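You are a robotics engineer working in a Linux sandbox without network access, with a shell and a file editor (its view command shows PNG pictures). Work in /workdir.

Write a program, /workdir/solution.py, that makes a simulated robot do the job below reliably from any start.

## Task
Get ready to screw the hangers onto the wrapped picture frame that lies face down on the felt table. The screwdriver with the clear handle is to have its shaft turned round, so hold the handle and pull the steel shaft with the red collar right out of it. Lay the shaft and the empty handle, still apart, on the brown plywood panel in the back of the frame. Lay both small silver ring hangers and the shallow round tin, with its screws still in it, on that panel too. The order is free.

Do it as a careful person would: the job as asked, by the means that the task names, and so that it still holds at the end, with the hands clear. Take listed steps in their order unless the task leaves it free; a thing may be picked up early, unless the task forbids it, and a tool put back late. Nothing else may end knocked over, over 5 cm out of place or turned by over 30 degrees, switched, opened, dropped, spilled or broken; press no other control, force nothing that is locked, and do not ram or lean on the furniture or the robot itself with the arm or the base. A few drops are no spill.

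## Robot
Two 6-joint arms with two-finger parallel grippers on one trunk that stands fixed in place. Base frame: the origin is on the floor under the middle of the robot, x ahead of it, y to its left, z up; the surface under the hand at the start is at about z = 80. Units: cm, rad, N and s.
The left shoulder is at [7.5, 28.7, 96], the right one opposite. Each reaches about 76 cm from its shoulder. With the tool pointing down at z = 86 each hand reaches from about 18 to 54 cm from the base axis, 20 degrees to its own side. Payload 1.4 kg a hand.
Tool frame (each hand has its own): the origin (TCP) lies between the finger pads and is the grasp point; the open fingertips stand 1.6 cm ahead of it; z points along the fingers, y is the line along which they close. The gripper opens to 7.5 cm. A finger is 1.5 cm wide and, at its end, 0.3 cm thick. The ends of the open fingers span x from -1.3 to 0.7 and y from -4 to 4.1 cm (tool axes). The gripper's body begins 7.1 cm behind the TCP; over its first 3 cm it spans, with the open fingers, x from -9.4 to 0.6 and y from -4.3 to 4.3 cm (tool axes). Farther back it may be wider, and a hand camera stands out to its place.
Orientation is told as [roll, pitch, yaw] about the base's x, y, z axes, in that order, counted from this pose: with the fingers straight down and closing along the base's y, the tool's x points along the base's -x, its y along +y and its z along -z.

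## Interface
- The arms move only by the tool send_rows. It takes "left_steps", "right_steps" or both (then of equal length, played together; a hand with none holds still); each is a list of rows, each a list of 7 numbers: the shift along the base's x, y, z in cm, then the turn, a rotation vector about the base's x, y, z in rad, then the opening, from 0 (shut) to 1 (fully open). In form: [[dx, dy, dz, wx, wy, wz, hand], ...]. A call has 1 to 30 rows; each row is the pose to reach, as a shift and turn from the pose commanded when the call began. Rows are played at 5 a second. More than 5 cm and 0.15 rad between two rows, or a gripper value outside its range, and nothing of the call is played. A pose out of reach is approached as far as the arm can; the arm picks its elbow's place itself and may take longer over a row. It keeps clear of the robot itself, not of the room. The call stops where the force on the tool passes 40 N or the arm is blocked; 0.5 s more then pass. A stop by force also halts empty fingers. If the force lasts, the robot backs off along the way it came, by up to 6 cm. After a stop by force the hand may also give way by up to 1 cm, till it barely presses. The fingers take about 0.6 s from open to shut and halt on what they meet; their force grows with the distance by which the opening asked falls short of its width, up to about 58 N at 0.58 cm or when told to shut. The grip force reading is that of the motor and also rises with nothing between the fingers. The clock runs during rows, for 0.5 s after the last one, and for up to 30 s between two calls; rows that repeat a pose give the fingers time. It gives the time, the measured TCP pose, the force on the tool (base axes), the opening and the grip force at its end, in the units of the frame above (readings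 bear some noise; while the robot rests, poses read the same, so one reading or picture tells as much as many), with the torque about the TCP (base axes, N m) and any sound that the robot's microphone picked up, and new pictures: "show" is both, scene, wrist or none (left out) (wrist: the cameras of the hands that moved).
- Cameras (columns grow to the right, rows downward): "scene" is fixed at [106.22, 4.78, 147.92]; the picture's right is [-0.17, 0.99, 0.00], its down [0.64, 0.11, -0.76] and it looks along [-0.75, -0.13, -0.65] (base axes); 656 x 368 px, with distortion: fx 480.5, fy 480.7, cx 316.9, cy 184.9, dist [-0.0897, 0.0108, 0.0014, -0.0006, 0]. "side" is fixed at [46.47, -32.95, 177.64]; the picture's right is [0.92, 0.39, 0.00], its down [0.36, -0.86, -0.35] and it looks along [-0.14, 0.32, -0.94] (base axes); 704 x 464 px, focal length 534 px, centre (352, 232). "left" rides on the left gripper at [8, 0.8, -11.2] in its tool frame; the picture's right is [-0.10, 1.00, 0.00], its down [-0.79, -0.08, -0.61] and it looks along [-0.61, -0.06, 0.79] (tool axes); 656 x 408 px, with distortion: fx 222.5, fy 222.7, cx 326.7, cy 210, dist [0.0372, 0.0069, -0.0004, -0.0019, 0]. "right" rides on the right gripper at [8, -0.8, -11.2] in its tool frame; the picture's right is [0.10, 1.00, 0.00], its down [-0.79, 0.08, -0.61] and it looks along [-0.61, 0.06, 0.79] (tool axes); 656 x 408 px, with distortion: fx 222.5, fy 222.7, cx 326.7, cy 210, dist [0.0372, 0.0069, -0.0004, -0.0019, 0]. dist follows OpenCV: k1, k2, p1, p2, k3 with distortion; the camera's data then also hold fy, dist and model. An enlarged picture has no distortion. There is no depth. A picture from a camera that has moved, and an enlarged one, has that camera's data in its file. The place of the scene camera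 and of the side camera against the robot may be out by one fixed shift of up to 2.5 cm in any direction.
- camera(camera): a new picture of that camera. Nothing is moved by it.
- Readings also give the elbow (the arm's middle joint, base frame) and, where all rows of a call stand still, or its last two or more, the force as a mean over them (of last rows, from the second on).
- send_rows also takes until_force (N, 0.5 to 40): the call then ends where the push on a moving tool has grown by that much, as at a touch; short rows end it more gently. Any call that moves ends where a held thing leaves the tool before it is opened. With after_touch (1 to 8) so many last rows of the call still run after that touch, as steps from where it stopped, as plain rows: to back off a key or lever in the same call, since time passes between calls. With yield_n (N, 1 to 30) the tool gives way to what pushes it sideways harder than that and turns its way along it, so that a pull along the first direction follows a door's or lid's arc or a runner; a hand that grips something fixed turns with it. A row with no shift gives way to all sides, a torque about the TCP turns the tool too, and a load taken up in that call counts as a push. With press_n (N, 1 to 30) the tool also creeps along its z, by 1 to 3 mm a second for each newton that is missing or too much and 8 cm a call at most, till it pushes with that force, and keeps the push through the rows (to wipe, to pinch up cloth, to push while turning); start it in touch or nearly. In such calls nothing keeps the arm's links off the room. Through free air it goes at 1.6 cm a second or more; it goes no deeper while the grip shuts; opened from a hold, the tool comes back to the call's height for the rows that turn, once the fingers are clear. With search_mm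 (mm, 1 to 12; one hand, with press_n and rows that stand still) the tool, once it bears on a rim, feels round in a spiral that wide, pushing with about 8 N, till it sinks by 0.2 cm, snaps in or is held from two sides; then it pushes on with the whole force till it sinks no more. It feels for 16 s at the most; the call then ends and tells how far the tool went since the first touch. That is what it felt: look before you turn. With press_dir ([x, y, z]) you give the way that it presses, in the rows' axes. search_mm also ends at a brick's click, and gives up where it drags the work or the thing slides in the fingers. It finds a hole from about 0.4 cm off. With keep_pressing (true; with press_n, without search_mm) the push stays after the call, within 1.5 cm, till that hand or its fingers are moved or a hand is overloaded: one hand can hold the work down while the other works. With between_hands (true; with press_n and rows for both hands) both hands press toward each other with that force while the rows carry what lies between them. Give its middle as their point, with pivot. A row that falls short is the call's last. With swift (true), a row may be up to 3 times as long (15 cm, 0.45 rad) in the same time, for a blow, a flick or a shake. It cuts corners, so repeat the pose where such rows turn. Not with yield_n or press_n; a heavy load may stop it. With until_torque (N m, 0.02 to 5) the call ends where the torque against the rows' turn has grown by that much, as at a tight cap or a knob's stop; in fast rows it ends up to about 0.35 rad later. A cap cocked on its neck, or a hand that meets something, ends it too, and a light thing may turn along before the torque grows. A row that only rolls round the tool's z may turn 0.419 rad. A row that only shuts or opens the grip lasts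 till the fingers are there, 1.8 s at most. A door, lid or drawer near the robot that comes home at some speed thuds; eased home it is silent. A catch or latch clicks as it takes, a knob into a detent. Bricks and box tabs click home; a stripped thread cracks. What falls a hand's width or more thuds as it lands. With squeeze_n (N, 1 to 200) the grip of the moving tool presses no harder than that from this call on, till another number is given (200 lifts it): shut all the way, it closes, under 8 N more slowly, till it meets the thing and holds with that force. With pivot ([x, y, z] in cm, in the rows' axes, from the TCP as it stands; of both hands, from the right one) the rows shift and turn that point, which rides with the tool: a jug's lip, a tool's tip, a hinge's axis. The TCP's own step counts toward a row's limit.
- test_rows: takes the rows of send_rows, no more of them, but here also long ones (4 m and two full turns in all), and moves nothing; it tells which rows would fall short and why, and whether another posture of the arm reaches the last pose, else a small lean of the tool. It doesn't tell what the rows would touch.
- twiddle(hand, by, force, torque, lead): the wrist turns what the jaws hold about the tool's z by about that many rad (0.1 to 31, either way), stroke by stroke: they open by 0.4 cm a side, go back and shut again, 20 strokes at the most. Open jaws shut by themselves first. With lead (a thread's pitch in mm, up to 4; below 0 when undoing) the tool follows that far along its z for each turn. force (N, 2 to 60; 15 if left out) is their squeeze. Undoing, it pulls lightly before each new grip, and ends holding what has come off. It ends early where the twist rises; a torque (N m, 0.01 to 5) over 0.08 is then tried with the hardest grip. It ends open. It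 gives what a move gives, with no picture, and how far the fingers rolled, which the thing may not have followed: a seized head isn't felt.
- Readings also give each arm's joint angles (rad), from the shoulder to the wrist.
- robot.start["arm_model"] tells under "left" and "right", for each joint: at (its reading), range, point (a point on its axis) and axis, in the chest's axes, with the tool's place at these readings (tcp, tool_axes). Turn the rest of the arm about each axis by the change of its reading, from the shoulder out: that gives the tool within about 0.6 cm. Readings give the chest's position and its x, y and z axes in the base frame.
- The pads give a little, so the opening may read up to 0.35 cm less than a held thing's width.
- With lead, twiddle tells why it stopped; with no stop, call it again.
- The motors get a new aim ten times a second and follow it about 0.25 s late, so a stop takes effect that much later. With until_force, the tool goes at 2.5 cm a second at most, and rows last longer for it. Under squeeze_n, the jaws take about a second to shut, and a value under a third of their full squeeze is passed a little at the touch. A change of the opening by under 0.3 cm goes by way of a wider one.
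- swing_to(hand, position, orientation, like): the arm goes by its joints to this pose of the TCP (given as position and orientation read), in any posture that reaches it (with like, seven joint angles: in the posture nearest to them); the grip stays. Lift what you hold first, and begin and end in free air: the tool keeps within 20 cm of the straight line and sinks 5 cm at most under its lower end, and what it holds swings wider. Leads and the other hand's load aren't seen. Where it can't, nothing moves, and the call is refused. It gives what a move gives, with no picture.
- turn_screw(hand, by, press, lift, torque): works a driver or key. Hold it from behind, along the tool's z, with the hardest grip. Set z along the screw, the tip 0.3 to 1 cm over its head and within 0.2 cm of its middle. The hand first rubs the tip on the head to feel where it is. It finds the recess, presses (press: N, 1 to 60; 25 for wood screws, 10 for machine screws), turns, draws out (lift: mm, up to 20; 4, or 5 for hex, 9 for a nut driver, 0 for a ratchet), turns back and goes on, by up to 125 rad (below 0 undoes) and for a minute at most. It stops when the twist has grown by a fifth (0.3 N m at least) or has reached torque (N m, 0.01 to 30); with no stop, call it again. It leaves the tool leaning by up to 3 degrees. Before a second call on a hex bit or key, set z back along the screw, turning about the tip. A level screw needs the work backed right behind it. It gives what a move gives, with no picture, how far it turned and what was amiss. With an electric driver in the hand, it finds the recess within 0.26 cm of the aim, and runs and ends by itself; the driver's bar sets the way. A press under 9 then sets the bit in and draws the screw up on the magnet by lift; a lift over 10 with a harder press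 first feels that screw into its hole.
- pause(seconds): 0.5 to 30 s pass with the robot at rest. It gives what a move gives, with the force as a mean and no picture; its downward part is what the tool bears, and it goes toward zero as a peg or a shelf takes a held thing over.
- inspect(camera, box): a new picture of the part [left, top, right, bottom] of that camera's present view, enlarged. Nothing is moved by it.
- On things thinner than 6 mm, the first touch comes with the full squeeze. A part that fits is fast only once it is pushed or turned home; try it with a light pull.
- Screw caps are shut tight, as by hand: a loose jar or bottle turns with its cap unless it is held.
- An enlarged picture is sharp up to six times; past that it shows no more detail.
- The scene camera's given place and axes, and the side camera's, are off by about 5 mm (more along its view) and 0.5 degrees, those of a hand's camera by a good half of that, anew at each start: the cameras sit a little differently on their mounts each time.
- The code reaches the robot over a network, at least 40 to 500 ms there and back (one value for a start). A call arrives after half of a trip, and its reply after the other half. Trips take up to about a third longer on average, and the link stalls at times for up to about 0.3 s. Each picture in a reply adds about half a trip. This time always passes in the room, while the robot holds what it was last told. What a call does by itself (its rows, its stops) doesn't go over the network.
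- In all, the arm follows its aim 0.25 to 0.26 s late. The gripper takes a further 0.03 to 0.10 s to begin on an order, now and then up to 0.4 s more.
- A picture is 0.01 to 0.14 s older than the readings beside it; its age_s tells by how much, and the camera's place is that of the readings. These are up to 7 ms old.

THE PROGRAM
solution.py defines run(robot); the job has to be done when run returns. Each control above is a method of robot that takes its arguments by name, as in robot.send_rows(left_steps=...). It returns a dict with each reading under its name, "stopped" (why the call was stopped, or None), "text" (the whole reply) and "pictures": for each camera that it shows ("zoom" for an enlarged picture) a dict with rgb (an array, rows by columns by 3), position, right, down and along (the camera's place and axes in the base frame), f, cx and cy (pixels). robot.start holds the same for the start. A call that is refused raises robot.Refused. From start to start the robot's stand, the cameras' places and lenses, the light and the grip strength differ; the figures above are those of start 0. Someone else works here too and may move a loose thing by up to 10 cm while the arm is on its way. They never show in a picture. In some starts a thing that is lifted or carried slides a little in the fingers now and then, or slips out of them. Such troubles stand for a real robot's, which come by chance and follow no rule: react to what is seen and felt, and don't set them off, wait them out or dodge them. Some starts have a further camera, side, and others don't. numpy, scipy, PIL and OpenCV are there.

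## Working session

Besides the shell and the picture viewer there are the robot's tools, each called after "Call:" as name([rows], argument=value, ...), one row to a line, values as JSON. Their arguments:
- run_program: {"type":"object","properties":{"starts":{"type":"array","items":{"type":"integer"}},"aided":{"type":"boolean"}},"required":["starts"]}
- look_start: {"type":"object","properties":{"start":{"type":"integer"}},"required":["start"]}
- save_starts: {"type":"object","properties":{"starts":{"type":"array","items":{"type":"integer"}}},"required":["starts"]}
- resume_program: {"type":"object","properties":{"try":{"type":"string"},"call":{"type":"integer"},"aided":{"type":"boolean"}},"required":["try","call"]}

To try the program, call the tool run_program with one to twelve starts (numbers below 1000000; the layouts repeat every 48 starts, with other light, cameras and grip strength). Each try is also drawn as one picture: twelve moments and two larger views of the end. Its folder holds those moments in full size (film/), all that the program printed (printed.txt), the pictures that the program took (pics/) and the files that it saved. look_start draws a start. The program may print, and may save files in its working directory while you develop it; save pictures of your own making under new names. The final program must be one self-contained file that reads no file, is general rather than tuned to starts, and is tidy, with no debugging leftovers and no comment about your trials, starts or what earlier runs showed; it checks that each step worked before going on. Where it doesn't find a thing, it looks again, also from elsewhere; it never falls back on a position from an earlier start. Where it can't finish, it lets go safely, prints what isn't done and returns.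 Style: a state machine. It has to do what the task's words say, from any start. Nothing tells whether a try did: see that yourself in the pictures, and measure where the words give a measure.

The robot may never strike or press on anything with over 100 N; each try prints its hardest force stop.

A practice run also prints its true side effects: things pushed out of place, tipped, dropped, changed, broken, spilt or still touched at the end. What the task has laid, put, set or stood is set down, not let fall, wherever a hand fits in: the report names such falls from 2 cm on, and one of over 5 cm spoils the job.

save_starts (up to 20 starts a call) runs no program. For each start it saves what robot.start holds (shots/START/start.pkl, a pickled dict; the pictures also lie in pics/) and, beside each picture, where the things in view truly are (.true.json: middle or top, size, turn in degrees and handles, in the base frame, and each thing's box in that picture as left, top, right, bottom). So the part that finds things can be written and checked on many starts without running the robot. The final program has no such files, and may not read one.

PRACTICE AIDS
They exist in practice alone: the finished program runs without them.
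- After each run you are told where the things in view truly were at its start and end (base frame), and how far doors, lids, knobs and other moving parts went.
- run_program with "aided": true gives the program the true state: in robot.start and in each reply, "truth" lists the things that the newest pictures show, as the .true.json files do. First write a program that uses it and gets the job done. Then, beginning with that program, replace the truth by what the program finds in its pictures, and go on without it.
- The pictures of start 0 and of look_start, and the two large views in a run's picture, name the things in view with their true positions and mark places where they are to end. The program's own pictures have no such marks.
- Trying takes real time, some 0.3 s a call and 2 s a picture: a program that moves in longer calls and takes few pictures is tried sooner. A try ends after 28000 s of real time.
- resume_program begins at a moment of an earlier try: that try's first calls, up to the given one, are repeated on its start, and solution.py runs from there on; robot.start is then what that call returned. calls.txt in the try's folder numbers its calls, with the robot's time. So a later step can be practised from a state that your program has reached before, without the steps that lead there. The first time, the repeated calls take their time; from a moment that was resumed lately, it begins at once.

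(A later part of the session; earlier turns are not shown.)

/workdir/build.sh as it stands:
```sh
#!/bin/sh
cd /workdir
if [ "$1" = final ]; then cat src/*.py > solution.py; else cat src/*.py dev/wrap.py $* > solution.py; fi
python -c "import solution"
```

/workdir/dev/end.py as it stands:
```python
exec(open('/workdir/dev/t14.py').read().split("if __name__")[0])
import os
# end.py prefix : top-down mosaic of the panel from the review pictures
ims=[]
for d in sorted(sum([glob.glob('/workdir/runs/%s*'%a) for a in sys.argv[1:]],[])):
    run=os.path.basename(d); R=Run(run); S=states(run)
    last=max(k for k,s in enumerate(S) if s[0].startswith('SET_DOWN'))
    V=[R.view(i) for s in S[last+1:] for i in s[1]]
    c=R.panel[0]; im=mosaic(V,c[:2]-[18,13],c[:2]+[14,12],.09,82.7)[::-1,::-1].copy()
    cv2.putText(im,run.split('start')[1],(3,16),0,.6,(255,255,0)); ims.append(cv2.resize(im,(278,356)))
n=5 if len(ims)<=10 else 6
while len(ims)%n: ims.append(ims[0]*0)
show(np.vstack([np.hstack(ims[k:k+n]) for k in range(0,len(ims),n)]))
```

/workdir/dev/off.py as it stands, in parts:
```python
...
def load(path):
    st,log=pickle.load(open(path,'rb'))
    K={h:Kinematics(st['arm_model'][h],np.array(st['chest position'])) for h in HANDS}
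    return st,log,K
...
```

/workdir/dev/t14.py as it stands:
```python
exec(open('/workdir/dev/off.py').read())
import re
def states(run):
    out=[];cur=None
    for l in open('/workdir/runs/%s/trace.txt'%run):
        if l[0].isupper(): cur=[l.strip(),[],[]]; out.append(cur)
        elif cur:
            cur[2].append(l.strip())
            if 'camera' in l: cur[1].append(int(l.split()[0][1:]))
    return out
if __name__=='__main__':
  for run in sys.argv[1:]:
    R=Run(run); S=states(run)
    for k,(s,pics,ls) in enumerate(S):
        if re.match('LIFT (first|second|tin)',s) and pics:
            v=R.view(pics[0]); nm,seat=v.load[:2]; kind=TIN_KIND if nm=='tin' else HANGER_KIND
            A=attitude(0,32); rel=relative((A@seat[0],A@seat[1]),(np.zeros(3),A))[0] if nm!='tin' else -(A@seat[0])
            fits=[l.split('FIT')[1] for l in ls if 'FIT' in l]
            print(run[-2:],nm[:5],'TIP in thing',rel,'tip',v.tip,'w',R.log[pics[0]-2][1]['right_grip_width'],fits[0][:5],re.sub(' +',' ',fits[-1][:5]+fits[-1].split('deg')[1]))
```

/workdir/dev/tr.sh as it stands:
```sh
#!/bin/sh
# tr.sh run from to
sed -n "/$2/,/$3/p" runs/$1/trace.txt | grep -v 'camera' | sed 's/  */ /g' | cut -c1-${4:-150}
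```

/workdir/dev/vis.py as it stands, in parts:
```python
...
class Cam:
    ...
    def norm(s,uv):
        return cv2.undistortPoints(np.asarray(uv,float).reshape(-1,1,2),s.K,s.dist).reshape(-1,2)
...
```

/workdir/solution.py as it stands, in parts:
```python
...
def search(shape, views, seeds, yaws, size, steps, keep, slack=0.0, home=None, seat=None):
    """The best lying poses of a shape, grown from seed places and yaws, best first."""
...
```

Call:
run_program(starts=[0,1,2])

```text
start 0: the program ran to its end; ended at 436 s after 230 calls; force stops 0; side effects: none; picture: runs/026_start0/film.png
truly, at the start (base frame, cm): screwdriver middle [52.9, -16.4, 81.2], turned 3.0 degrees; frame back top [45.0, 17.5, 82.1], turned -90.0 degrees; picture hanger middle [46.9, -11.0, 80.7], turned 0.0 degrees; picture hanger middle [39.9, -13.0, 80.7], turned 0.0 degrees; screw tin middle [43.0, -27.0, 80.7], turned -90.0 degrees; wrapped picture frame middle [45.0, 17.5, 81.3], turned -90.0 degrees; cardboard strip middle [49.9, -46.5, 80.1], turned -90.0 degrees; wood screw middle [41.8, -27.6, 80.6], turned 25.0 degrees; wood screw middle [44.2, -28.8, 80.6], turned -179.0 degrees; hanging cord middle [47.2, -66.7, 80.2]; stapler base middle [56.7, -46.5, 80.2], turned to 0.1 degrees (shut 170.0, open 0.0); screwdriver shaft middle [52.8, -11.0, 81.1], turned 3.0 degrees; stapler middle [60.3, -37.6, 80.5], turned 68.0 degrees; stapler handle middle [61.0, -35.9, 82.2], turned to -0.0 degrees (shut 0.0, open 8.0)
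truly, at the end (base frame, cm): screwdriver middle [33.0, 23.7, 83.3], turned -117.0 degrees; frame back top [45.0, 17.5, 82.1], turned -90.0 degrees; picture hanger middle [31.5, 9.1, 82.8], turned 134.0 degrees; picture hanger middle [33.4, 14.7, 83.0], turned 57.0 degrees; screw tin middle [44.4, 16.0, 82.8], turned -45.0 degrees; screwdriver shaft middle [46.9, 28.2, 82.9], turned -94.0 degrees; wood screw middle [43.8, 17.7, 82.8], turned -15.0 degrees; wood screw middle [44.3, 17.1, 82.8], turned 165.0 degrees; wood screw middle [44.0, 14.3, 82.8], turned 75.0 degrees; wrapped picture frame middle [45.0, 17.5, 81.3], turned -90.0 degrees; wood screw middle [46.5, 15.3, 82.8], turned -131.0 degrees; cardboard strip middle [49.9, -46.5, 80.1], turned -90.0 degrees; stapler base middle [56.7, -46.5, 80.2], turned to 0.1 degrees (shut 170.0, open 0.0); stapler handle middle [61.0, -35.9, 82.2], turned to -0.0 degrees (shut 0.0, open 8.0); stapler middle [60.3, -37.6, 80.5], turned 68.0 degrees; hanging cord middle [47.2, -66.7, 80.2]
truly, parts that move: stapler base turns from 170 (shut) to 0 (open) degrees: 0.1 at the start, 0.1 to 0.1 on the way, 0.1 at the end; stapler handle turns from 0 (shut) to 8 (open) degrees: -0 at the start, -0 to -0 on the way, -0 at the end
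belief off by [-3.32  4.55  0.  ]
Done.
carry#64:reach set_down#66:reach set_down#67:reach set_down#68:reach back_off:handle seek:handle back_off:handle seek:handle back_off:handle seek:handle back_off:handle seek:handle back_off:handle seek:handle back_off:handle seek:handle

start 1: the program ran to its end; ended at 454 s after 278 calls; force stops 0; side effects: none; picture: runs/026_start1/film.png
truly, at the start (base frame, cm): screwdriver middle [57.9, -11.4, 81.2], turned 3.0 degrees; frame back top [50.0, 22.5, 82.1], turned -90.0 degrees; picture hanger middle [51.9, -6.0, 80.7], turned 0.0 degrees; picture hanger middle [44.9, -8.0, 80.7], turned 0.0 degrees; screw tin middle [48.0, -22.0, 80.7], turned -90.0 degrees; wrapped picture frame middle [50.0, 22.5, 81.3], turned -90.0 degrees; screwdriver shaft middle [57.8, -6.0, 81.1], turned 3.0 degrees; cardboard strip middle [54.9, -41.5, 80.1], turned -90.0 degrees; stapler handle middle [66.0, -30.9, 82.2], turned to -0.0 degrees (shut 0.0, open 8.0); stapler middle [65.3, -32.6, 80.5], turned 68.0 degrees
truly, at the end (base frame, cm): screwdriver middle [36.7, 24.1, 83.3], turned -14.0 degrees; frame back top [50.0, 22.5, 82.1], turned -90.0 degrees; picture hanger middle [39.8, 14.5, 83.0], turned -20.0 degrees; picture hanger middle [35.2, 13.4, 82.8], turned 53.0 degrees; screw tin middle [51.4, 15.7, 82.8], turned 149.0 degrees; wrapped picture frame middle [50.0, 22.5, 81.3], turned -90.0 degrees; cardboard strip middle [54.9, -41.5, 80.1], turned -90.0 degrees; wood screw middle [49.4, 14.7, 82.8], turned 142.0 degrees; screwdriver shaft middle [53.0, 22.5, 82.9], turned -98.0 degrees; wood screw middle [52.8, 17.9, 82.8], turned -98.0 degrees; wood screw middle [52.0, 16.7, 82.8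], turned 44.0 degrees; wood screw middle [53.3, 17.5, 82.8], turned -24.0 degrees; stapler base middle [61.7, -41.5, 80.2], turned to 0.1 degrees (shut 170.0, open 0.0); hanging cord middle [52.2, -61.7, 80.2]
truly, parts that move: stapler handle turns from 0 (shut) to 8 (open) degrees: -0 at the start, -0 to -0 on the way, -0 at the end; stapler base turns from 170 (shut) to 0 (open) degrees: 0.1 at the start, 0.1 to 0.1 on the way, 0.1 at the end
belief off by [-1.25 -5.56  0.  ]
Done.
regrip:tin regrip:tin regrip:tin regrip:tin regrip:tin back_off:tin seek:tin regrip:tin regrip:tin regrip:tin

start 2: the program ran to its end; ended at 422 s after 205 calls; force stops 0; side effects: none; picture: runs/026_start2/film.png
truly, at the start (base frame, cm): screwdriver middle [57.9, -16.4, 81.2], turned 3.0 degrees; frame back top [50.0, 17.5, 82.1], turned -90.0 degrees; picture hanger middle [51.9, -11.0, 80.7], turned 0.0 degrees; picture hanger middle [44.9, -13.0, 80.7], turned 0.0 degrees; screw tin middle [48.0, -27.0, 80.7], turned -90.0 degrees; wrapped picture frame middle [50.0, 17.5, 81.3], turned -90.0 degrees; screwdriver shaft middle [57.8, -11.0, 81.1], turned 3.0 degrees; cardboard strip middle [54.9, -46.5, 80.1], turned -90.0 degrees
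truly, at the end (base frame, cm): screwdriver middle [42.2, 20.7, 83.3], turned -34.0 degrees; frame back top [50.0, 17.6, 82.1], turned -90.0 degrees; picture hanger middle [42.4, 13.8, 83.0], turned 16.0 degrees; picture hanger middle [40.8, 26.0, 82.8], turned 25.0 degrees; screw tin middle [48.5, 15.8, 82.8], turned -79.0 degrees; wood screw middle [47.5, 17.4, 82.8], turned -38.0 degrees; wood screw middle [48.6, 17.3, 82.8], turned 116.0 degrees; wood screw middle [47.4, 15.2, 82.8], turned 37.0 degrees; wrapped picture frame middle [50.0, 17.6, 81.3], turned -90.0 degrees; wood screw middle [50.0, 14.6, 82.8], turned -166.0 degrees; screwdriver shaft middle [55.0, 24.4, 82.9], turned -97.0 degrees; cardboard strip middle [54.9, -46.5, 80.1], turned -90.0 degrees
truly, parts that move: stapler handle turns from 0 (shut) to 8 (open) degrees: -0 at the start, -0 to -0 on the way, -0 at the end; stapler base turns from 170 (shut) to 0 (open) degrees: 0.1 at the start, 0.1 to 0.1 on the way, 0.1 at the end
belief off by [3.05 5.29 0.  ]
Done.
seek:hg back_off:hg seek:hg seek:hg
```

```bash
cd /workdir && dev/tr.sh 026_start1 "PLAN tin" "LIFT tin" 140 | grep -v "miss\|berth\|APPROACH\|PLAN" | grep -B3 -A0 "REGRIP\|BACK_OFF\|LIFT" | head -70
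```

```text
 SEE tin True rest 0 0.60/0@[ 48.25 -23. 80. ] y0 0.13/0@[ 48.17 -24.11 80. ] y0 0.0s
 settle [0.12 0.02 0.12]
 #79 r t 149.0 n 5 [47.74, -26.09, 82.05] F [-1.8, 0.1, 2.3] w 0.45 53.4 
LIFT tin right [ 48.21 -26.98 80.5 ]
--
 #140 l t 260.4 n 2 [49.16, 7.71, 83.79] F [-1.0, -1.0, 6.3] w 1.82 0.1 
 settle [ 0.26 -0.27 0.41]
 #141 l t 262.2 n 5 [49.5, 7.87, 83.88] F [-2.1, 0.1, 5.5] w 0.21 53.9 
REGRIP tin left [50.63 6.37 82.97]
--
 #151 l t 273.6 n 2 [48.02, 8.65, 83.77] F [-3.4, 1.3, 5.0] w 1.82 0.0 
 settle [ 0.25 -0.11 0.42]
 #152 l t 275.5 n 5 [48.17, 8.57, 83.85] F [-2.3, 0.7, 5.2] w 0.25 54.4 
REGRIP tin left [49.41 7.1 82.96]
--
 #162 l t 287.0 n 2 [48.71, 7.76, 83.79] F [-2.9, 0.3, 4.5] w 1.81 0.1 
 settle [ 0.2 -0.17 0.39]
 #163 l t 289.0 n 5 [48.9, 7.69, 83.84] F [-1.1, 0.7, 4.1] w 0.3 54.4 
REGRIP tin left [50.05 6.25 82.9 ]
--
 #173 l t 300.4 n 2 [47.99, 8.33, 83.83] F [-3.7, 0.5, 3.7] w 1.76 0.0 
 settle [ 0.22 -0.15 0.43]
 #174 l t 302.2 n 5 [48.3, 8.42, 83.85] F [-2.0, 0.2, 3.8] w 0.25 54.1 
REGRIP tin left [49.49 6.85 82.91]
--
 #184 l t 314.4 n 2 [49.31, 8.01, 83.79] F [-4.6, 1.5, 4.0] w 1.84 0.0 
 settle [ 0.37 -0.19 0.4 ]
 #185 l t 316.2 n 5 [49.58, 8.09, 83.84] F [-1.8, 0.8, 3.6] w 0.36 54.3 
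REGRIP tin left [50.74 6.63 82.91]
--
 settle [-0.19 0.06 -0.18]
 #192 l t 325.6 n 4 [48.27, 8.77, 83.82] F [-2.8, 0.9, 3.0] w 1.73 0.1 
 SEE tin True rest 0 0.66/0@[53.16 9.25 82.1 ] y113 0.65/0@[52.1 10.42 82.1 ] y113 0.0s
BACK_OFF tin left [49.46 7.24 82.89]
--
 #208 l t 346.7 n 2 [49.12, 8.42, 83.78] F [-1.0, 0.1, 6.1] w 1.73 0.0 
 settle [ 0.17 -0.23 0.41]
 #209 l t 348.5 n 5 [49.5, 8.52, 83.84] F [0.5, 0.1, 4.9] w 0.22 53.2 
REGRIP tin left [50.7 7.03 82.94]
--
 #219 l t 360.4 n 2 [50.25, 7.97, 83.82] F [-5.7, 1.9, 4.0] w 1.76 0.0 
 settle [ 0.34 -0.2 0.43]
 #220 l t 362.3 n 5 [50.38, 7.95, 83.83] F [-1.2, 1.2, 4.1] w 0.37 53.7 
REGRIP tin left [51.49 6.51 82.9 ]
--
 #230 l t 375.1 n 2 [49.46, 8.76, 83.8] F [-2.0, -0.6, 3.9] w 1.77 0.1 
 settle [ 0.19 -0.22 0.39]
 #231 l t 377.3 n 5 [49.81, 8.78, 83.84] F [-3.1, 0.9, 4.5] w 0.33 53.7 
REGRIP tin left [51.08 7.42 82.9 ]
--
 #241 l t 389.3 n 2 [50.28, 8.56, 83.76] F [-4.9, 2.4, 3.6] w 1.79 0.2 
 settle [ 0.16 -0.05 0.34]
 #242 l t 391.1 n 5 [50.45, 8.54, 83.82] F [-4.5, 2.3, 3.3] w 0.37 54.1 
LIFT tin left [51.62 7.15 82.86]
```

```bash
cd /workdir && ./build.sh final && wc -l solution.py && awk 'length>120{print FILENAME": "FNR": "length}' src/*.py; python -m pyflakes solution.py 2>&1 | head; python - <<'E'
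import ast,re
src=open('/workdir/solution.py').read(); t=ast.parse(src)
names=set()
for n in ast.walk(t):
    if isinstance(n,(ast.FunctionDef,ast.ClassDef)): names.add(n.name)
    if isinstance(n,ast.Name) and isinstance(n.ctx,ast.Store): names.add(n.id)
    if isinstance(n,ast.Attribute) and isinstance(n.ctx,ast.Store): names.add(n.attr)
    if isinstance(n,ast.arg): names.add(n.arg)
    if isinstance(n,ast.alias): names.add(n.asname or n.name)
print('used once:',[n for n in sorted(names) if len(re.findall(r'\b%s\b'%re.escape(n),src))<2])
print([l for l in src.split('\n') if re.search(r'open\(|pickle|truth|start \d|trial|debug|TODO',l)])
E
```

```text
1485 solution.py
python3.13: No module named pyflakes
used once: []
[]
```

```bash
cd /workdir && cat > dev/t51.py <<'E'
import pickle,glob,numpy as np,os
from scipy.spatial.transform import Rotation as Ro
A=[]
for d in sorted(glob.glob('/workdir/runs/0*')):
    if int(os.path.basename(d)[:3]) not in (11,12,19,20,21,25,26) or not os.path.exists(d+'/log.pkl'): continue
    st,log=pickle.load(open(d+'/log.pkl','rb'))
    for t,r in log:
        for k in ('left_steps','right_steps'):
            if r['call']=='send_rows' and k in r['args']:
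                x=np.vstack([np.zeros(7),r['args'][k]]); R=Ro.from_rotvec(x[:,3:6])
                A.append((np.linalg.norm(np.diff(x[:,:3],axis=0),axis=1).max(),(R[1:]*R[:-1].inv()).magnitude().max(),np.linalg.norm(np.diff(x[:,3:6],axis=0),axis=1).max(),len(x)-1))
A=np.array(A); print(len(A)); print(np.percentile(A,[50,90,99,99.9,100],axis=0).T.round(3))
E
python dev/t51.py; grep -l "refused" runs/*/printed.txt | wc -l
```

```text
5143
[[1.071e+00 2.479e+00 3.126e+00 3.356e+00 3.747e+00]
 [2.000e-02 1.070e-01 1.280e-01 1.290e-01 1.310e-01]
 [2.000e-02 1.070e-01 1.280e-01 1.290e-01 1.310e-01]
 [5.000e+00 1.800e+01 2.800e+01 3.000e+01 3.000e+01]]
0
```

```bash
cd /workdir && ./build.sh && python -c "
import numpy as np
r=np.random.default_rng(7)
for res in ([41,42,43,44,45,46,47,0,1,3,4,6],[7,9,10,12,13,15,16,18,20,22,24,2]):
    print([int(48*r.integers(100,20000)+k) for k in res])"
```

```text
[907385, 601914, 658363, 861836, 557229, 745774, 801119, 219888, 57841, 291507, 277060, 839190]
[876535, 9801, 482170, 789228, 130333, 766143, 118528, 451746, 784676, 294262, 331080, 270722]
```

Call:
run_program(starts=[907385,601914,658363,861836,557229,745774,801119,219888,57841,291507,277060,839190])

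```text
start 907385: the program ran to its end; ended at 307 s after 132 calls; force stops 0; side effects: none; picture: runs/027_start907385/film.png
truly, at the start (base frame, cm): screwdriver middle [57.9, -16.4, 81.2], turned 3.0 degrees; frame back top [50.0, 17.5, 82.1], turned -90.0 degrees; picture hanger middle [51.9, -11.0, 80.7], turned 0.0 degrees; picture hanger middle [44.9, -13.0, 80.7], turned 0.0 degrees; screw tin middle [48.0, -27.0, 80.7], turned -90.0 degrees; wrapped picture frame middle [50.0, 17.5, 81.3], turned -90.0 degrees; screwdriver shaft middle [57.8, -11.0, 81.1], turned 3.0 degrees; cardboard strip middle [54.9, -46.5, 80.1], turned -90.0 degrees
truly, at the end (base frame, cm): screwdriver middle [37.9, 23.1, 83.3], turned -14.0 degrees; frame back top [50.0, 17.5, 82.1], turned -90.0 degrees; picture hanger middle [37.1, 9.2, 83.0], turned 45.0 degrees; picture hanger middle [41.2, 8.6, 82.8], turned 43.0 degrees; screw tin middle [50.5, 11.2, 82.8], turned -58.0 degrees; wrapped picture frame middle [50.0, 17.5, 81.3], turned -90.0 degrees; wood screw middle [49.4, 12.0, 82.8], turned -22.0 degrees; cardboard strip middle [54.9, -46.5, 80.1], turned -90.0 degrees; screwdriver shaft middle [54.5, 23.2, 82.9], turned -98.0 degrees; wood screw middle [50.4, 12.4, 82.8], turned 130.0 degrees; wood screw middle [50.0, 10.0, 82.8], turned 59.0 degrees; wood screw middle [52.6, 10.3, 82.8], turned -148.0 degrees; stapler base middle [61.7, -46.5, 80.2], turned to 0.1 degrees (shut 170.0, open 0.0)
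truly, parts that move: stapler base turns from 170 (shut) to 0 (open) degrees: 0.1 at the start, 0.1 to 0.1 on the way, 0.1 at the end; stapler handle turns from 0 (shut) to 8 (open) degrees: -0 at the start, -0 to -0 on the way, -0 at the end
Done.

start 601914: the program ran to its end; ended at 272 s after 133 calls; force stops 0; side effects: none; picture: runs/027_start601914/film.png
truly, at the start (base frame, cm): screwdriver middle [57.9, -16.4, 81.2], turned 3.0 degrees; frame back top [50.0, 17.5, 82.1], turned -90.0 degrees; picture hanger middle [51.9, -11.0, 80.7], turned 0.0 degrees; picture hanger middle [44.9, -13.0, 80.7], turned 0.0 degrees; screw tin middle [48.0, -27.0, 80.7], turned -90.0 degrees; wrapped picture frame middle [50.0, 17.5, 81.3], turned -90.0 degrees; wood screw middle [46.8, -27.6, 80.6], turned 25.0 degrees; cardboard strip middle [54.9, -46.5, 80.1], turned -90.0 degrees; hanging cord middle [52.2, -66.7, 80.2]; stapler base middle [61.7, -46.5, 80.2], turned to 0.1 degrees (shut 170.0, open 0.0); screwdriver shaft middle [57.8, -11.0, 81.1], turned 3.0 degrees
truly, at the end (base frame, cm): screwdriver middle [37.6, 23.4, 83.3], turned -15.0 degrees; frame back top [50.0, 17.5, 82.1], turned -90.0 degrees; picture hanger middle [36.2, 9.6, 82.8], turned 51.0 degrees; picture hanger middle [40.5, 8.7, 82.8], turned 48.0 degrees; screw tin middle [50.5, 10.8, 82.8], turned -58.0 degrees; wrapped picture frame middle [50.0, 17.5, 81.3], turned -90.0 degrees; wood screw middle [49.1, 11.9, 82.8], turned -16.0 degrees; screwdriver shaft middle [54.2, 23.0, 82.9], turned -96.0 degrees; wood screw middle [50.1, 12.2, 82.8], turned 136.0 degrees; cardboard strip middle [54.9, -46.5, 80.1], turned -90.0 degrees; wood screw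 middle [49.8, 9.9, 82.8], turned 59.0 degrees; wood screw middle [52.4, 10.2, 82.8], turned -144.0 degrees; stapler base middle [61.7, -46.5, 80.2], turned to 0.1 degrees (shut 170.0, open 0.0)
truly, parts that move: stapler base turns from 170 (shut) to 0 (open) degrees: 0.1 at the start, 0.1 to 0.1 on the way, 0.1 at the end; stapler handle turns from 0 (shut) to 8 (open) degrees: -0 at the start, -0 to -0 on the way, -0 at the end
Done.

start 658363: the program ran to its end; ended at 285 s after 134 calls; force stops 0; side effects: none; picture: runs/027_start658363/film.png
truly, at the start (base frame, cm): screwdriver middle [57.9, -16.4, 81.2], turned 3.0 degrees; frame back top [50.0, 17.5, 82.1], turned -90.0 degrees; picture hanger middle [51.9, -11.0, 80.7], turned 0.0 degrees; picture hanger middle [44.9, -13.0, 80.7], turned 0.0 degrees; screw tin middle [48.0, -27.0, 80.7], turned -90.0 degrees; wrapped picture frame middle [50.0, 17.5, 81.3], turned -90.0 degrees; wood screw middle [46.8, -27.6, 80.6], turned 25.0 degrees; cardboard strip middle [54.9, -46.5, 80.1], turned -90.0 degrees; hanging cord middle [52.2, -66.7, 80.2]; stapler base middle [61.7, -46.5, 80.2], turned to 0.1 degrees (shut 170.0, open 0.0); screwdriver shaft middle [57.8, -11.0, 81.1], turned 3.0 degrees
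truly, at the end (base frame, cm): screwdriver middle [38.0, 23.3, 83.3], turned -14.0 degrees; frame back top [50.0, 17.5, 82.1], turned -90.0 degrees; picture hanger middle [36.7, 9.6, 82.8], turned 48.0 degrees; picture hanger middle [41.3, 8.6, 82.8], turned 47.0 degrees; screw tin middle [51.5, 11.7, 82.8], turned -58.0 degrees; wrapped picture frame middle [50.0, 17.5, 81.3], turned -90.0 degrees; cardboard strip middle [54.9, -46.5, 80.1], turned -90.0 degrees; screwdriver shaft middle [54.0, 23.1, 82.9], turned -99.0 degrees; wood screw middle [50.0, 12.5, 82.8], turned -15.0 degrees; wood screw middle [51.1, 12.9, 82.8], turned 137.0 degrees; wood screw middle [50.7, 10.4, 82.8], turned 61.0 degrees; wood screw middle [53.4, 10.8, 82.8], turned -149.0 degrees; stapler base middle [61.7, -46.5, 80.2], turned to 0.1 degrees (shut 170.0, open 0.0)
truly, parts that move: stapler base turns from 170 (shut) to 0 (open) degrees: 0.1 at the start, 0.1 to 0.1 on the way, 0.1 at the end; stapler handle turns from 0 (shut) to 8 (open) degrees: -0 at the start, -0 to -0 on the way, -0 at the end
Done.

start 861836: the program ran to its end; ended at 257 s after 130 calls; force stops 0; side effects: none; picture: runs/027_start861836/film.png
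truly, at the start (base frame, cm): screwdriver middle [57.9, -16.4, 81.2], turned 3.0 degrees; frame back top [50.0, 17.5, 82.1], turned -90.0 degrees; picture hanger middle [51.9, -11.0, 80.7], turned 0.0 degrees; picture hanger middle [44.9, -13.0, 80.7], turned 0.0 degrees; screw tin middle [48.0, -27.0, 80.7], turned -90.0 degrees; wrapped picture frame middle [50.0, 17.5, 81.3], turned -90.0 degrees; wood screw middle [46.8, -27.6, 80.6], turned 25.0 degrees; cardboard strip middle [54.9, -46.5, 80.1], turned -90.0 degrees; hanging cord middle [52.2, -66.7, 80.2]; stapler base middle [61.7, -46.5, 80.2], turned to 0.1 degrees (shut 170.0, open 0.0); screwdriver shaft middle [57.8, -11.0, 81.1], turned 3.0 degrees
truly, at the end (base frame, cm): screwdriver middle [37.7, 22.8, 83.3], turned -16.0 degrees; frame back top [50.0, 17.5, 82.1], turned -90.0 degrees; picture hanger middle [36.5, 9.3, 82.8], turned 47.0 degrees; picture hanger middle [37.0, 15.0, 83.0], turned 52.0 degrees; screw tin middle [51.6, 11.1, 82.8], turned -66.0 degrees; wrapped picture frame middle [50.0, 17.5, 81.3], turned -90.0 degrees; screwdriver shaft middle [55.1, 23.0, 82.9], turned -99.0 degrees; cardboard strip middle [54.9, -46.5, 80.1], turned -90.0 degrees
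truly, parts that move: stapler base turns from 170 (shut) to 0 (open) degrees: 0.1 at the start, 0.1 to 0.1 on the way, 0.1 at the end; stapler handle turns from 0 (shut) to 8 (open) degrees: -0 at the start, -0 to -0 on the way, -0 at the end
Done.

start 557229: the program ran to its end; ended at 285 s after 134 calls; force stops 0; side effects: none; picture: runs/027_start557229/film.png
truly, at the start (base frame, cm): screwdriver middle [57.9, -16.4, 81.2], turned 3.0 degrees; frame back top [50.0, 17.5, 82.1], turned -90.0 degrees; picture hanger middle [51.9, -11.0, 80.7], turned 0.0 degrees; picture hanger middle [44.9, -13.0, 80.7], turned 0.0 degrees; screw tin middle [48.0, -27.0, 80.7], turned -90.0 degrees; wrapped picture frame middle [50.0, 17.5, 81.3], turned -90.0 degrees; cardboard strip middle [54.9, -46.5, 80.1], turned -90.0 degrees; hanging cord middle [52.2, -66.7, 80.2]; screwdriver shaft middle [57.8, -11.0, 81.1], turned 3.0 degrees; stapler base middle [61.7, -46.5, 80.2], turned to 0.1 degrees (shut 170.0, open 0.0)
truly, at the end (base frame, cm): screwdriver middle [38.1, 23.6, 83.3], turned -15.0 degrees; frame back top [50.0, 17.5, 82.1], turned -90.0 degrees; picture hanger middle [37.1, 9.4, 82.8], turned 50.0 degrees; picture hanger middle [41.3, 8.6, 82.8], turned 46.0 degrees; screw tin middle [51.7, 11.6, 82.8], turned -49.0 degrees; wrapped picture frame middle [50.0, 17.5, 81.3], turned -90.0 degrees; cardboard strip middle [54.9, -46.5, 80.1], turned -90.0 degrees; screwdriver shaft middle [54.9, 24.0, 82.9], turned -98.0 degrees; wood screw middle [50.6, 12.3, 82.8], turned -12.0 degrees; wood screw middle [51.6, 12.7, 82.8], turned 138.0 degrees; wood screw middle [51.5, 10.3, 82.8], turned 64.0 degrees; wood screw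 middle [54.0, 10.9, 82.8], turned -139.0 degrees; stapler base middle [61.7, -46.5, 80.2], turned to 0.1 degrees (shut 170.0, open 0.0)
truly, parts that move: stapler base turns from 170 (shut) to 0 (open) degrees: 0.1 at the start, 0.1 to 0.1 on the way, 0.1 at the end; stapler handle turns from 0 (shut) to 8 (open) degrees: -0 at the start, -0 to -0 on the way, -0 at the end
Done.
set_down#68:reach

start 745774: the program ran to its end; ended at 252 s after 133 calls; force stops 0; side effects: none; picture: runs/027_start745774/film.png
truly, at the start (base frame, cm): screwdriver middle [57.9, -16.4, 81.2], turned 3.0 degrees; frame back top [50.0, 17.5, 82.1], turned -90.0 degrees; picture hanger middle [51.9, -11.0, 80.7], turned 0.0 degrees; picture hanger middle [44.9, -13.0, 80.7], turned 0.0 degrees; screw tin middle [48.0, -27.0, 80.7], turned -90.0 degrees; wrapped picture frame middle [50.0, 17.5, 81.3], turned -90.0 degrees; wood screw middle [46.8, -27.6, 80.6], turned 25.0 degrees; cardboard strip middle [54.9, -46.5, 80.1], turned -90.0 degrees; hanging cord middle [52.2, -66.7, 80.2]; stapler base middle [61.7, -46.5, 80.2], turned to 0.1 degrees (shut 170.0, open 0.0); screwdriver shaft middle [57.8, -11.0, 81.1], turned 3.0 degrees
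truly, at the end (base frame, cm): screwdriver middle [38.0, 22.5, 83.3], turned -17.0 degrees; frame back top [50.0, 17.5, 82.1], turned -90.0 degrees; picture hanger middle [36.8, 9.4, 82.8], turned 50.0 degrees; picture hanger middle [41.1, 8.7, 82.8], turned 48.0 degrees; screw tin middle [50.7, 11.3, 82.8], turned -62.0 degrees; wrapped picture frame middle [50.0, 17.5, 81.3], turned -90.0 degrees; wood screw middle [49.5, 12.3, 82.8], turned -23.0 degrees; wood screw middle [50.6, 12.6, 82.8], turned 129.0 degrees; screwdriver shaft middle [54.6, 23.1, 82.9], turned -97.0 degrees; wood screw middle [49.9, 10.2, 82.8], turned 52.0 degrees; cardboard strip middle [54.9, -46.5, 80.1], turned -90.0 degrees; wood screw middle [52.6, 10.2, 82.8], turned -152.0 degrees
truly, parts that move: stapler base turns from 170 (shut) to 0 (open) degrees: 0.1 at the start, 0.1 to 0.1 on the way, 0.1 at the end; stapler handle turns from 0 (shut) to 8 (open) degrees: -0 at the start, -0 to -0 on the way, -0 at the end
Done.

start 801119: the program ran to its end; ended at 281 s after 131 calls; force stops 0; side effects: none; picture: runs/027_start801119/film.png
truly, at the start (base frame, cm): screwdriver middle [57.9, -16.4, 81.2], turned 3.0 degrees; frame back top [50.0, 17.5, 82.1], turned -90.0 degrees; picture hanger middle [51.9, -11.0, 80.7], turned 0.0 degrees; picture hanger middle [44.9, -13.0, 80.7], turned 0.0 degrees; screw tin middle [48.0, -27.0, 80.7], turned -90.0 degrees; wrapped picture frame middle [50.0, 17.5, 81.3], turned -90.0 degrees; cardboard strip middle [54.9, -46.5, 80.1], turned -90.0 degrees; hanging cord middle [52.2, -66.7, 80.2]; screwdriver shaft middle [57.8, -11.0, 81.1], turned 3.0 degrees; stapler base middle [61.7, -46.5, 80.2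], turned to 0.1 degrees (shut 170.0, open 0.0)
truly, at the end (base frame, cm): screwdriver middle [37.7, 22.7, 83.3], turned -16.0 degrees; frame back top [50.0, 17.5, 82.1], turned -90.0 degrees; picture hanger middle [36.7, 9.6, 82.8], turned 48.0 degrees; picture hanger middle [41.3, 9.3, 83.0], turned 49.0 degrees; screw tin middle [52.2, 10.9, 82.8], turned -82.0 degrees; wrapped picture frame middle [50.0, 17.5, 81.3], turned -90.0 degrees; screwdriver shaft middle [54.4, 23.2, 82.9], turned -99.0 degrees; wood screw middle [51.4, 12.2, 82.8], turned -42.0 degrees; cardboard strip middle [54.9, -46.5, 80.1], turned -90.0 degrees; wood screw middle [52.5, 12.0, 82.8], turned 111.0 degrees; wood screw middle [51.1, 10.0, 82.8], turned 34.0 degrees; wood screw middle [53.6, 9.1, 82.8], turned -171.0 degrees
truly, parts that move: stapler base turns from 170 (shut) to 0 (open) degrees: 0.1 at the start, 0.1 to 0.1 on the way, 0.1 at the end; stapler handle turns from 0 (shut) to 8 (open) degrees: -0 at the start, -0 to -0 on the way, -0 at the end
Done.

start 219888: the program ran to its end; ended at 274 s after 132 calls; force stops 0; side effects: none; picture: runs/027_start219888/film.png
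truly, at the start (base frame, cm): screwdriver middle [52.9, -16.4, 81.2], turned 3.0 degrees; frame back top [45.0, 17.5, 82.1], turned -90.0 degrees; picture hanger middle [46.9, -11.0, 80.7], turned 0.0 degrees; picture hanger middle [39.9, -13.0, 80.7], turned 0.0 degrees; screw tin middle [43.0, -27.0, 80.7], turned -90.0 degrees; wood screw middle [42.4, -25.5, 80.6], turned -50.0 degrees; wood screw middle [41.8, -27.6, 80.6], turned 25.0 degrees; wood screw middle [44.2, -28.8, 80.6], turned -179.0 degrees; wrapped picture frame middle [45.0, 17.5, 81.3], turned -90.0 degrees; screwdriver shaft middle [52.8, -11.0, 81.1], turned 3.0 degrees; cardboard strip middle [49.9, -46.5, 80.1], turned -90.0 degrees; stapler handle middle [61.0, -35.9, 82.2], turned to -0.0 degrees (shut 0.0, open 8.0); stapler middle [60.3, -37.6, 80.5], turned 68.0 degrees
truly, at the end (base frame, cm): screwdriver middle [33.0, 23.3, 83.3], turned -10.0 degrees; frame back top [45.0, 17.5, 82.1], turned -90.0 degrees; picture hanger middle [31.8, 9.4, 82.8], turned 55.0 degrees; picture hanger middle [31.9, 14.8, 82.8], turned 59.0 degrees; screw tin middle [47.6, 11.3, 82.8], turned -56.0 degrees; wrapped picture frame middle [45.0, 17.5, 81.3], turned -90.0 degrees; screwdriver shaft middle [49.7, 23.0, 82.9], turned -99.0 degrees; cardboard strip middle [49.9, -46.5, 80.1], turned -90.0 degrees; stapler base middle [56.7, -46.5, 80.2], turned to 0.1 degrees (shut 170.0, open 0.0); stapler handle middle [61.0, -35.9, 82.2], turned to -0.0 degrees (shut 0.0, open 8.0); stapler middle [60.3, -37.6, 80.5], turned 68.0 degrees; hanging cord middle [47.2, -66.7, 80.2]
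truly, parts that move: stapler handle turns from 0 (shut) to 8 (open) degrees: -0 at the start, -0 to -0 on the way, -0 at the end; stapler base turns from 170 (shut) to 0 (open) degrees: 0.1 at the start, 0.1 to 0.1 on the way, 0.1 at the end
Done.

start 57841: the program ran to its end; ended at 312 s after 145 calls; force stops 0; side effects: none; picture: runs/027_start57841/film.png
truly, at the start (base frame, cm): screwdriver middle [57.9, -11.4, 81.2], turned 3.0 degrees; frame back top [50.0, 22.5, 82.1], turned -90.0 degrees; picture hanger middle [51.9, -6.0, 80.7], turned 0.0 degrees; picture hanger middle [44.9, -8.0, 80.7], turned 0.0 degrees; screw tin middle [48.0, -22.0, 80.7], turned -90.0 degrees; wrapped picture frame middle [50.0, 22.5, 81.3], turned -90.0 degrees; screwdriver shaft middle [57.8, -6.0, 81.1], turned 3.0 degrees; cardboard strip middle [54.9, -41.5, 80.1], turned -90.0 degrees; stapler handle middle [66.0, -30.9, 82.2], turned to -0.0 degrees (shut 0.0, open 8.0); stapler middle [65.3, -32.6, 80.5], turned 68.0 degrees
truly, at the end (base frame, cm): screwdriver middle [39.1, 22.6, 83.3], turned -31.0 degrees; frame back top [50.0, 22.5, 82.1], turned -90.0 degrees; picture hanger middle [37.6, 14.9, 83.0], turned 53.0 degrees; picture hanger middle [44.2, 24.9, 82.2], turned 151.0 degrees; screw tin middle [45.8, 16.2, 82.8], turned -54.0 degrees; wood screw middle [44.4, 16.7, 82.8], turned -11.0 degrees; wood screw middle [45.4, 17.3, 82.8], turned 140.0 degrees; wood screw middle [45.3, 14.9, 82.8], turned 68.0 degrees; wood screw middle [48.0, 15.4, 82.8], turned -139.0 degrees; wrapped picture frame middle [50.0, 22.5, 81.3], turned -90.0 degrees; cardboard strip middle [54.9, -41.5, 80.1], turned -90.0 degrees; screwdriver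 shaft middle [54.2, 28.7, 82.9], turned -92.0 degrees; stapler base middle [61.7, -41.5, 80.2], turned to 0.1 degrees (shut 170.0, open 0.0); hanging cord middle [52.2, -61.7, 80.2]
truly, parts that move: stapler handle turns from 0 (shut) to 8 (open) degrees: -0 at the start, -0 to -0 on the way, -0 at the end; stapler base turns from 170 (shut) to 0 (open) degrees: 0.1 at the start, 0.1 to 0.1 on the way, 0.1 at the end
Done.
seek:hg

start 291507: the program ran to its end; ended at 265 s after 130 calls; force stops 0; side effects: none; picture: runs/027_start291507/film.png
truly, at the start (base frame, cm): screwdriver middle [52.9, -16.4, 81.2], turned 3.0 degrees; frame back top [45.0, 17.5, 82.1], turned -90.0 degrees; picture hanger middle [46.9, -11.0, 80.7], turned 0.0 degrees; picture hanger middle [39.9, -13.0, 80.7], turned 0.0 degrees; screw tin middle [43.0, -27.0, 80.7], turned -90.0 degrees; wrapped picture frame middle [45.0, 17.5, 81.3], turned -90.0 degrees; cardboard strip middle [49.9, -46.5, 80.1], turned -90.0 degrees; wood screw middle [41.8, -27.6, 80.6], turned 25.0 degrees; hanging cord middle [47.2, -66.7, 80.2]; stapler base middle [56.7, -46.5, 80.2], turned to 0.1 degrees (shut 170.0, open 0.0); screwdriver shaft middle [52.8, -11.0, 81.1], turned 3.0 degrees; stapler middle [60.3, -37.6, 80.5], turned 68.0 degrees; stapler handle middle [61.0, -35.9, 82.2], turned to -0.0 degrees (shut 0.0, open 8.0)
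truly, at the end (base frame, cm): screwdriver middle [32.6, 24.0, 83.3], turned -26.0 degrees; frame back top [45.0, 17.5, 82.1], turned -90.0 degrees; picture hanger middle [30.9, 9.1, 82.8], turned 51.0 degrees; picture hanger middle [35.5, 8.7, 82.8], turned 51.0 degrees; screw tin middle [47.1, 11.5, 82.8], turned -50.0 degrees; wrapped picture frame middle [45.0, 17.5, 81.3], turned -90.0 degrees; screwdriver shaft middle [49.1, 24.0, 82.9], turned -99.0 degrees; wood screw middle [45.6, 12.2, 82.8], turned -10.0 degrees; cardboard strip middle [49.9, -46.5, 80.1], turned -90.0 degrees; wood screw middle [46.6, 12.6, 82.8], turned 143.0 degrees; wood screw middle [46.5, 10.2, 82.8], turned 65.0 degrees; wood screw middle [49.1, 10.9, 82.8], turned -138.0 degrees; stapler base middle [56.7, -46.5, 80.2], turned to 0.1 degrees (shut 170.0, open 0.0); stapler handle middle [61.0, -35.9, 82.2], turned to -0.0 degrees (shut 0.0, open 8.0); stapler middle [60.3, -37.6, 80.5], turned 68.0 degrees; hanging cord middle [47.2, -66.7, 80.2]
truly, parts that move: stapler base turns from 170 (shut) to 0 (open) degrees: 0.1 at the start, 0.1 to 0.1 on the way, 0.1 at the end; stapler handle turns from 0 (shut) to 8 (open) degrees: -0 at the start, -0 to -0 on the way, -0 at the end
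Done.

start 277060: the program ran to its end; ended at 259 s after 134 calls; force stops 0; side effects: none; picture: runs/027_start277060/film.png
truly, at the start (base frame, cm): screwdriver middle [57.9, -11.4, 81.2], turned 3.0 degrees; frame back top [50.0, 22.5, 82.1], turned -90.0 degrees; picture hanger middle [51.9, -6.0, 80.7], turned 0.0 degrees; picture hanger middle [44.9, -8.0, 80.7], turned 0.0 degrees; screw tin middle [48.0, -22.0, 80.7], turned -90.0 degrees; wood screw middle [47.4, -20.5, 80.6], turned -50.0 degrees; wood screw middle [46.8, -22.6, 80.6], turned 25.0 degrees; wrapped picture frame middle [50.0, 22.5, 81.3], turned -90.0 degrees; wood screw middle [49.2, -23.8, 80.6], turned -179.0 degrees; screwdriver shaft middle [57.8, -6.0, 81.1], turned 3.0 degrees; cardboard strip middle [54.9, -41.5, 80.1], turned -90.0 degrees; stapler handle middle [66.0, -30.9, 82.2], turned to -0.0 degrees (shut 0.0, open 8.0)
truly, at the end (base frame, cm): screwdriver middle [39.0, 22.6, 83.3], turned -32.0 degrees; frame back top [50.0, 22.5, 82.1], turned -90.0 degrees; picture hanger middle [36.8, 14.4, 82.8], turned 54.0 degrees; picture hanger middle [45.9, 23.2, 82.9], turned -13.0 degrees; screw tin middle [45.8, 15.9, 82.8], turned -64.0 degrees; wood screw middle [44.6, 16.7, 82.8], turned -25.0 degrees; wood screw middle [46.5, 17.1, 82.8], turned 141.0 degrees; wood screw middle [45.8, 15.2, 82.8], turned 6.0 degrees; wood screw middle [48.2, 14.5, 82.8], turned -159.0 degrees; wrapped picture frame middle [50.0, 22.5, 81.3], turned -90.0 degrees; screwdriver shaft middle [55.0, 28.5, 82.9], turned -93.0 degrees; cardboard strip middle [54.9, -41.5, 80.1], turned -90.0 degrees; hanging cord middle [52.2, -61.7, 80.2]; stapler base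 middle [61.7, -41.5, 80.2], turned to 0.1 degrees (shut 170.0, open 0.0)
truly, parts that move: stapler handle turns from 0 (shut) to 8 (open) degrees: -0 at the start, -0 to -0 on the way, -0 at the end; stapler base turns from 170 (shut) to 0 (open) degrees: 0.1 at the start, 0.1 to 0.1 on the way, 0.1 at the end
Done.

start 839190: the program ran to its end; ended at 260 s after 132 calls; force stops 0; side effects: none; picture: runs/027_start839190/film.png
truly, at the start (base frame, cm): screwdriver middle [52.9, -16.4, 81.2], turned 3.0 degrees; frame back top [45.0, 17.5, 82.1], turned -90.0 degrees; picture hanger middle [46.9, -11.0, 80.7], turned 0.0 degrees; picture hanger middle [39.9, -13.0, 80.7], turned 0.0 degrees; screw tin middle [43.0, -27.0, 80.7], turned -90.0 degrees; wood screw middle [42.4, -25.5, 80.6], turned -50.0 degrees; wood screw middle [41.8, -27.6, 80.6], turned 25.0 degrees; wood screw middle [44.2, -28.8, 80.6], turned -179.0 degrees; wrapped picture frame middle [45.0, 17.5, 81.3], turned -90.0 degrees; screwdriver shaft middle [52.8, -11.0, 81.1], turned 3.0 degrees; cardboard strip middle [49.9, -46.5, 80.1], turned -90.0 degrees; stapler handle middle [61.0, -35.9, 82.2], turned to -0.0 degrees (shut 0.0, open 8.0); stapler middle [60.3, -37.6, 80.5], turned 68.0 degrees
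truly, at the end (base frame, cm): screwdriver middle [32.0, 23.1, 83.3], turned -9.0 degrees; frame back top [45.0, 17.5, 82.1], turned -90.0 degrees; picture hanger middle [31.1, 9.6, 82.8], turned 57.0 degrees; picture hanger middle [35.5, 9.4, 82.8], turned 51.0 degrees; screw tin middle [46.5, 11.3, 82.8], turned -53.0 degrees; wrapped picture frame middle [45.0, 17.5, 81.3], turned -90.0 degrees; screwdriver shaft middle [49.3, 23.0, 82.9], turned -101.0 degrees; cardboard strip middle [49.9, -46.5, 80.1], turned -90.0 degrees; wood screw middle [45.2, 12.1, 82.8], turned -15.0 degrees; wood screw middle [46.2, 12.6, 82.8], turned 136.0 degrees; wood screw middle [46.0, 10.1, 82.8], turned 62.0 degrees; wood screw middle [48.6, 10.6, 82.8], turned -141.0 degrees; stapler base middle [56.7, -46.5, 80.2], turned to 0.1 degrees (shut 170.0, open 0.0); stapler handle middle [61.0, -35.9, 82.2], turned to -0.0 degrees (shut 0.0, open 8.0); stapler middle [60.3, -37.6, 80.5], turned 68.0 degrees; hanging cord middle [47.2, -66.7, 80.2]
truly, parts that move: stapler handle turns from 0 (shut) to 8 (open) degrees: -0 at the start, -0 to -0 on the way, -0 at the end; stapler base turns from 170 (shut) to 0 (open) degrees: 0.1 at the start, 0.1 to 0.1 on the way, 0.1 at the end
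Done.
```

```bash
cd /workdir && python dev/end.py 027 && awk '/PLAN hanger/{c++} c>=2' runs/027_start57841/trace.txt | grep -v camera | sed 's/  */ /g' | cut -c1-150 | head -70
```

```text
PLAN hanger right [36.57 12.21 85.76]
 berth hanger (array([47.29, 23.35, 82.25]), -9, 32) 0.0s
 #107 r t 232.4 n 28 [24.25, -35.16, 102.68] F [-1.9, 1.7, -2.7] w 3.14 0.0 
 miss [-0.19 0.02 0.05] 
APPROACH hanger left [ 21.95 30.01 102.1 ]
 #108 l t 238.4 n 26 [45.9, -7.01, 85.26] F [1.5, 0.0, 1.5] w 3.21 0.0 
 miss [-0.05 -0. 0.02] 
 SEE hanger True rest 0 0.99/0@[45.25 -8.83 80. ] y0 0.09/0@[ 44.02 -10.29 80. ] y45 0.0s
GRASP hanger left [46.37 -8.58 84.13]
 #110 l t 240.7 n 3 [45.54, -7.14, 83.33] F [-0.4, 1.3, 1.3] w 3.21 0.0 
 miss [-0.14 0.15 -0.35] 
 settle [-0.14 0.15 -0.35]
 #111 l t 242.2 n 4 [45.76, -7.43, 81.36] F [0.1, -0.3, 0.7] w 3.21 0.2 
 miss [ 0.08 -0.15 0.1 ] 
 SEE hanger True rest 0 0.93/0@[45.28 -8.8 80. ] y-1 0.34/0@[45.89 -8.43 80. ] y43 0.0s
 settle [ 0.07 -0.1 0.06]
 #113 l t 245.9 n 5 [45.82, -7.38, 81.23] F [-1.2, 2.5, 1.7] w 1.42 16.6 
LIFT hanger left [46.31 -8.87 80.08]
 #114 l t 247.4 n 4 [45.72, -7.31, 82.94] F [2.5, -2.9, -1.5] w 1.42 16.4 
 miss [-0.1 0.07 -0.3 ] room -1.03
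CARRY hanger left [46.21 -8.8 81.78]
 berth hanger (array([48.04, 23.34, 82.31]), -9, 32) 0.1s
 #115 l t 252.3 n 19 [46.08, 7.57, 85.19] F [-2.8, 2.1, -0.8] w 1.36 16.2 
 miss [-0.09 -0.04 0.1 ] room 1.40
CARRY hanger left [46.96 6.25 84.22]
 berth hanger (array([48.04, 23.34, 82.31]), -9, 32) 0.1s
 #116 l t 256.7 n 18 [46.66, 22.36, 85.97] F [-2.9, -0.2, -0.5] w 1.36 16.1 
 miss [-0.01 -0.02 0.03] room 2.23
CARRY hanger left [47.91 21.42 85.04]
 berth hanger (array([48.04, 23.34, 82.31]), -9, 32) 0.1s
 #117 l t 258.6 n 5 [46.66, 24.18, 84.38] F [-0.9, -2.1, 0.7] w 1.36 15.9 
 miss [-0.08 -0.05 -0.05] room 0.64
SET_DOWN hanger left [47.95 23.29 83.45]
 settle [-0.08 -0.05 -0.05]
 #118 l t 260.5 n 5 [46.79, 24.24, 83.15] F [0.5, 0.3, -0.4] w 0.02 16.0 STOP stopped in row 5 (left hand): the held thing left the tool; the commande
 miss [0.05 0.02 0.17] room -0.58
 #119 l t 262.6 n 5 [46.77, 24.18, 83.15] F [0.0, -0.5, -0.1] w 0.81 0.1 
 #120 l t 264.2 n 4 [46.78, 24.21, 83.15] F [0.6, -0.6, -0.4] w 1.8 0.0 
 #121 l t 265.9 n 5 [44.15, 24.59, 87.25] F [4.6, -0.5, -0.5] w 1.8 0.0 
 miss [ 0.02 0.01 -0.12] 
 SEE hanger True rest 0 0.47/0@[46.94 23.45 82.1 ] y-23 0.47/0@[46.95 23.44 82.1 ] y-24 0.2s
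REVIEW hanger left [45.46 23.76 86.34]
 #123 l t 269.1 n 8 [51.46, 28.78, 92.62] F [-5.5, 0.5, -1.5] w 1.8 0.0 
 miss [-0.33 -0.04 0.18] 
 #125 l t 272.8 n 11 [36.69, 24.13, 92.52] F [4.4, -0.2, 1.0] w 1.8 0.0 
 miss [-0.02 0.01 -0.03] 
 #127 l t 275.9 n 8 [43.49, 17.86, 92.68] F [-5.7, 2.0, -1.8] w 1.8 0.0 
 miss [0.06 0.19 0.12] 
 #129 l t 278.9 n 7 [43.61, 24.77, 92.37] F [5.0, -0.5, 0.4] w 1.8 0.0 
 miss [ 0.08 0. -0.18] 
 #131 l t 282.7 n 10 [34.55, 16.2, 92.57] F [3.9, -0.3, 0.2] w 1.8 0.0 
 miss [ 0.09 -0.03 0.02] 
 SEE shaft True rest 0 0.95/0@[55.87 27.99 82.88] y-2 0.80/0@[56.23 27.96 82.88] y-4 0.0s
 SEE handle True rest 0 0.91/0@[43.11 27.03 83.27] y59 0.89/0@[42.95 27.1 83.27] y60 0.0s
 SEE tin True rest 0 0.90/0@[46.7 15.47 82.1 ] y44 0.20/0@[47.49 15.34 82.1 ] y44 0.0s
 SEE hanger False rest 0 0.51/1@[46.93 23.59 82.1 ] y-7 0.49/0@[46.37 23.47 82.1 ] y-44 0.1s
 SEE hanger True rest 1 0.82/1@[38.6 14.11 82.1 ] y57 0.57/0@[38.66 13.72 82.1 ] y88 0.1s
SEEK hanger left [35.16 15.45 91.09]
 #133 l t 288.1 n 11 [43.52, 24.99, 94.83] F [-5.9, 0.4, -1.8] w 1.8 0.0 
 miss [-0.07 0.06 0.3 ] 
 SEE hanger True rest 1 0.97/1@[38.61 14.31 82.1 ] y53 0.97/1@[45.26 24.42 82.1 ] y138 0.6s
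REVIEW hanger left [44.11 24.14 93.4 ]
 #135 l t 292.0 n 8 [51.85, 28.88, 92.34] F [-5.4, -1.3, -1.2] w 1.8 0.1 
 miss [ 0.15 -0.01 -0.08] 
 #137 l t 296.2 n 12 [36.5, 23.52, 92.53] F [3.3, 0.9, -0.3] w 1.8 0.1 
 miss [-0.11 0.01 -0.01] 
 #139 l t 299.4 n 8 [43.23, 17.27, 92.61] F [-0.4, 1.0, -0.2] w 1.8 0.0 
 miss [-0.09 -0.04 0.03] 
 #141 l t 302.6 n 8 [41.74, 25.57, 92.38] F [3.7, -0.6, 0.4] w 1.8 0.1 
 miss [ 0.13 0.13 -0.16] 
```

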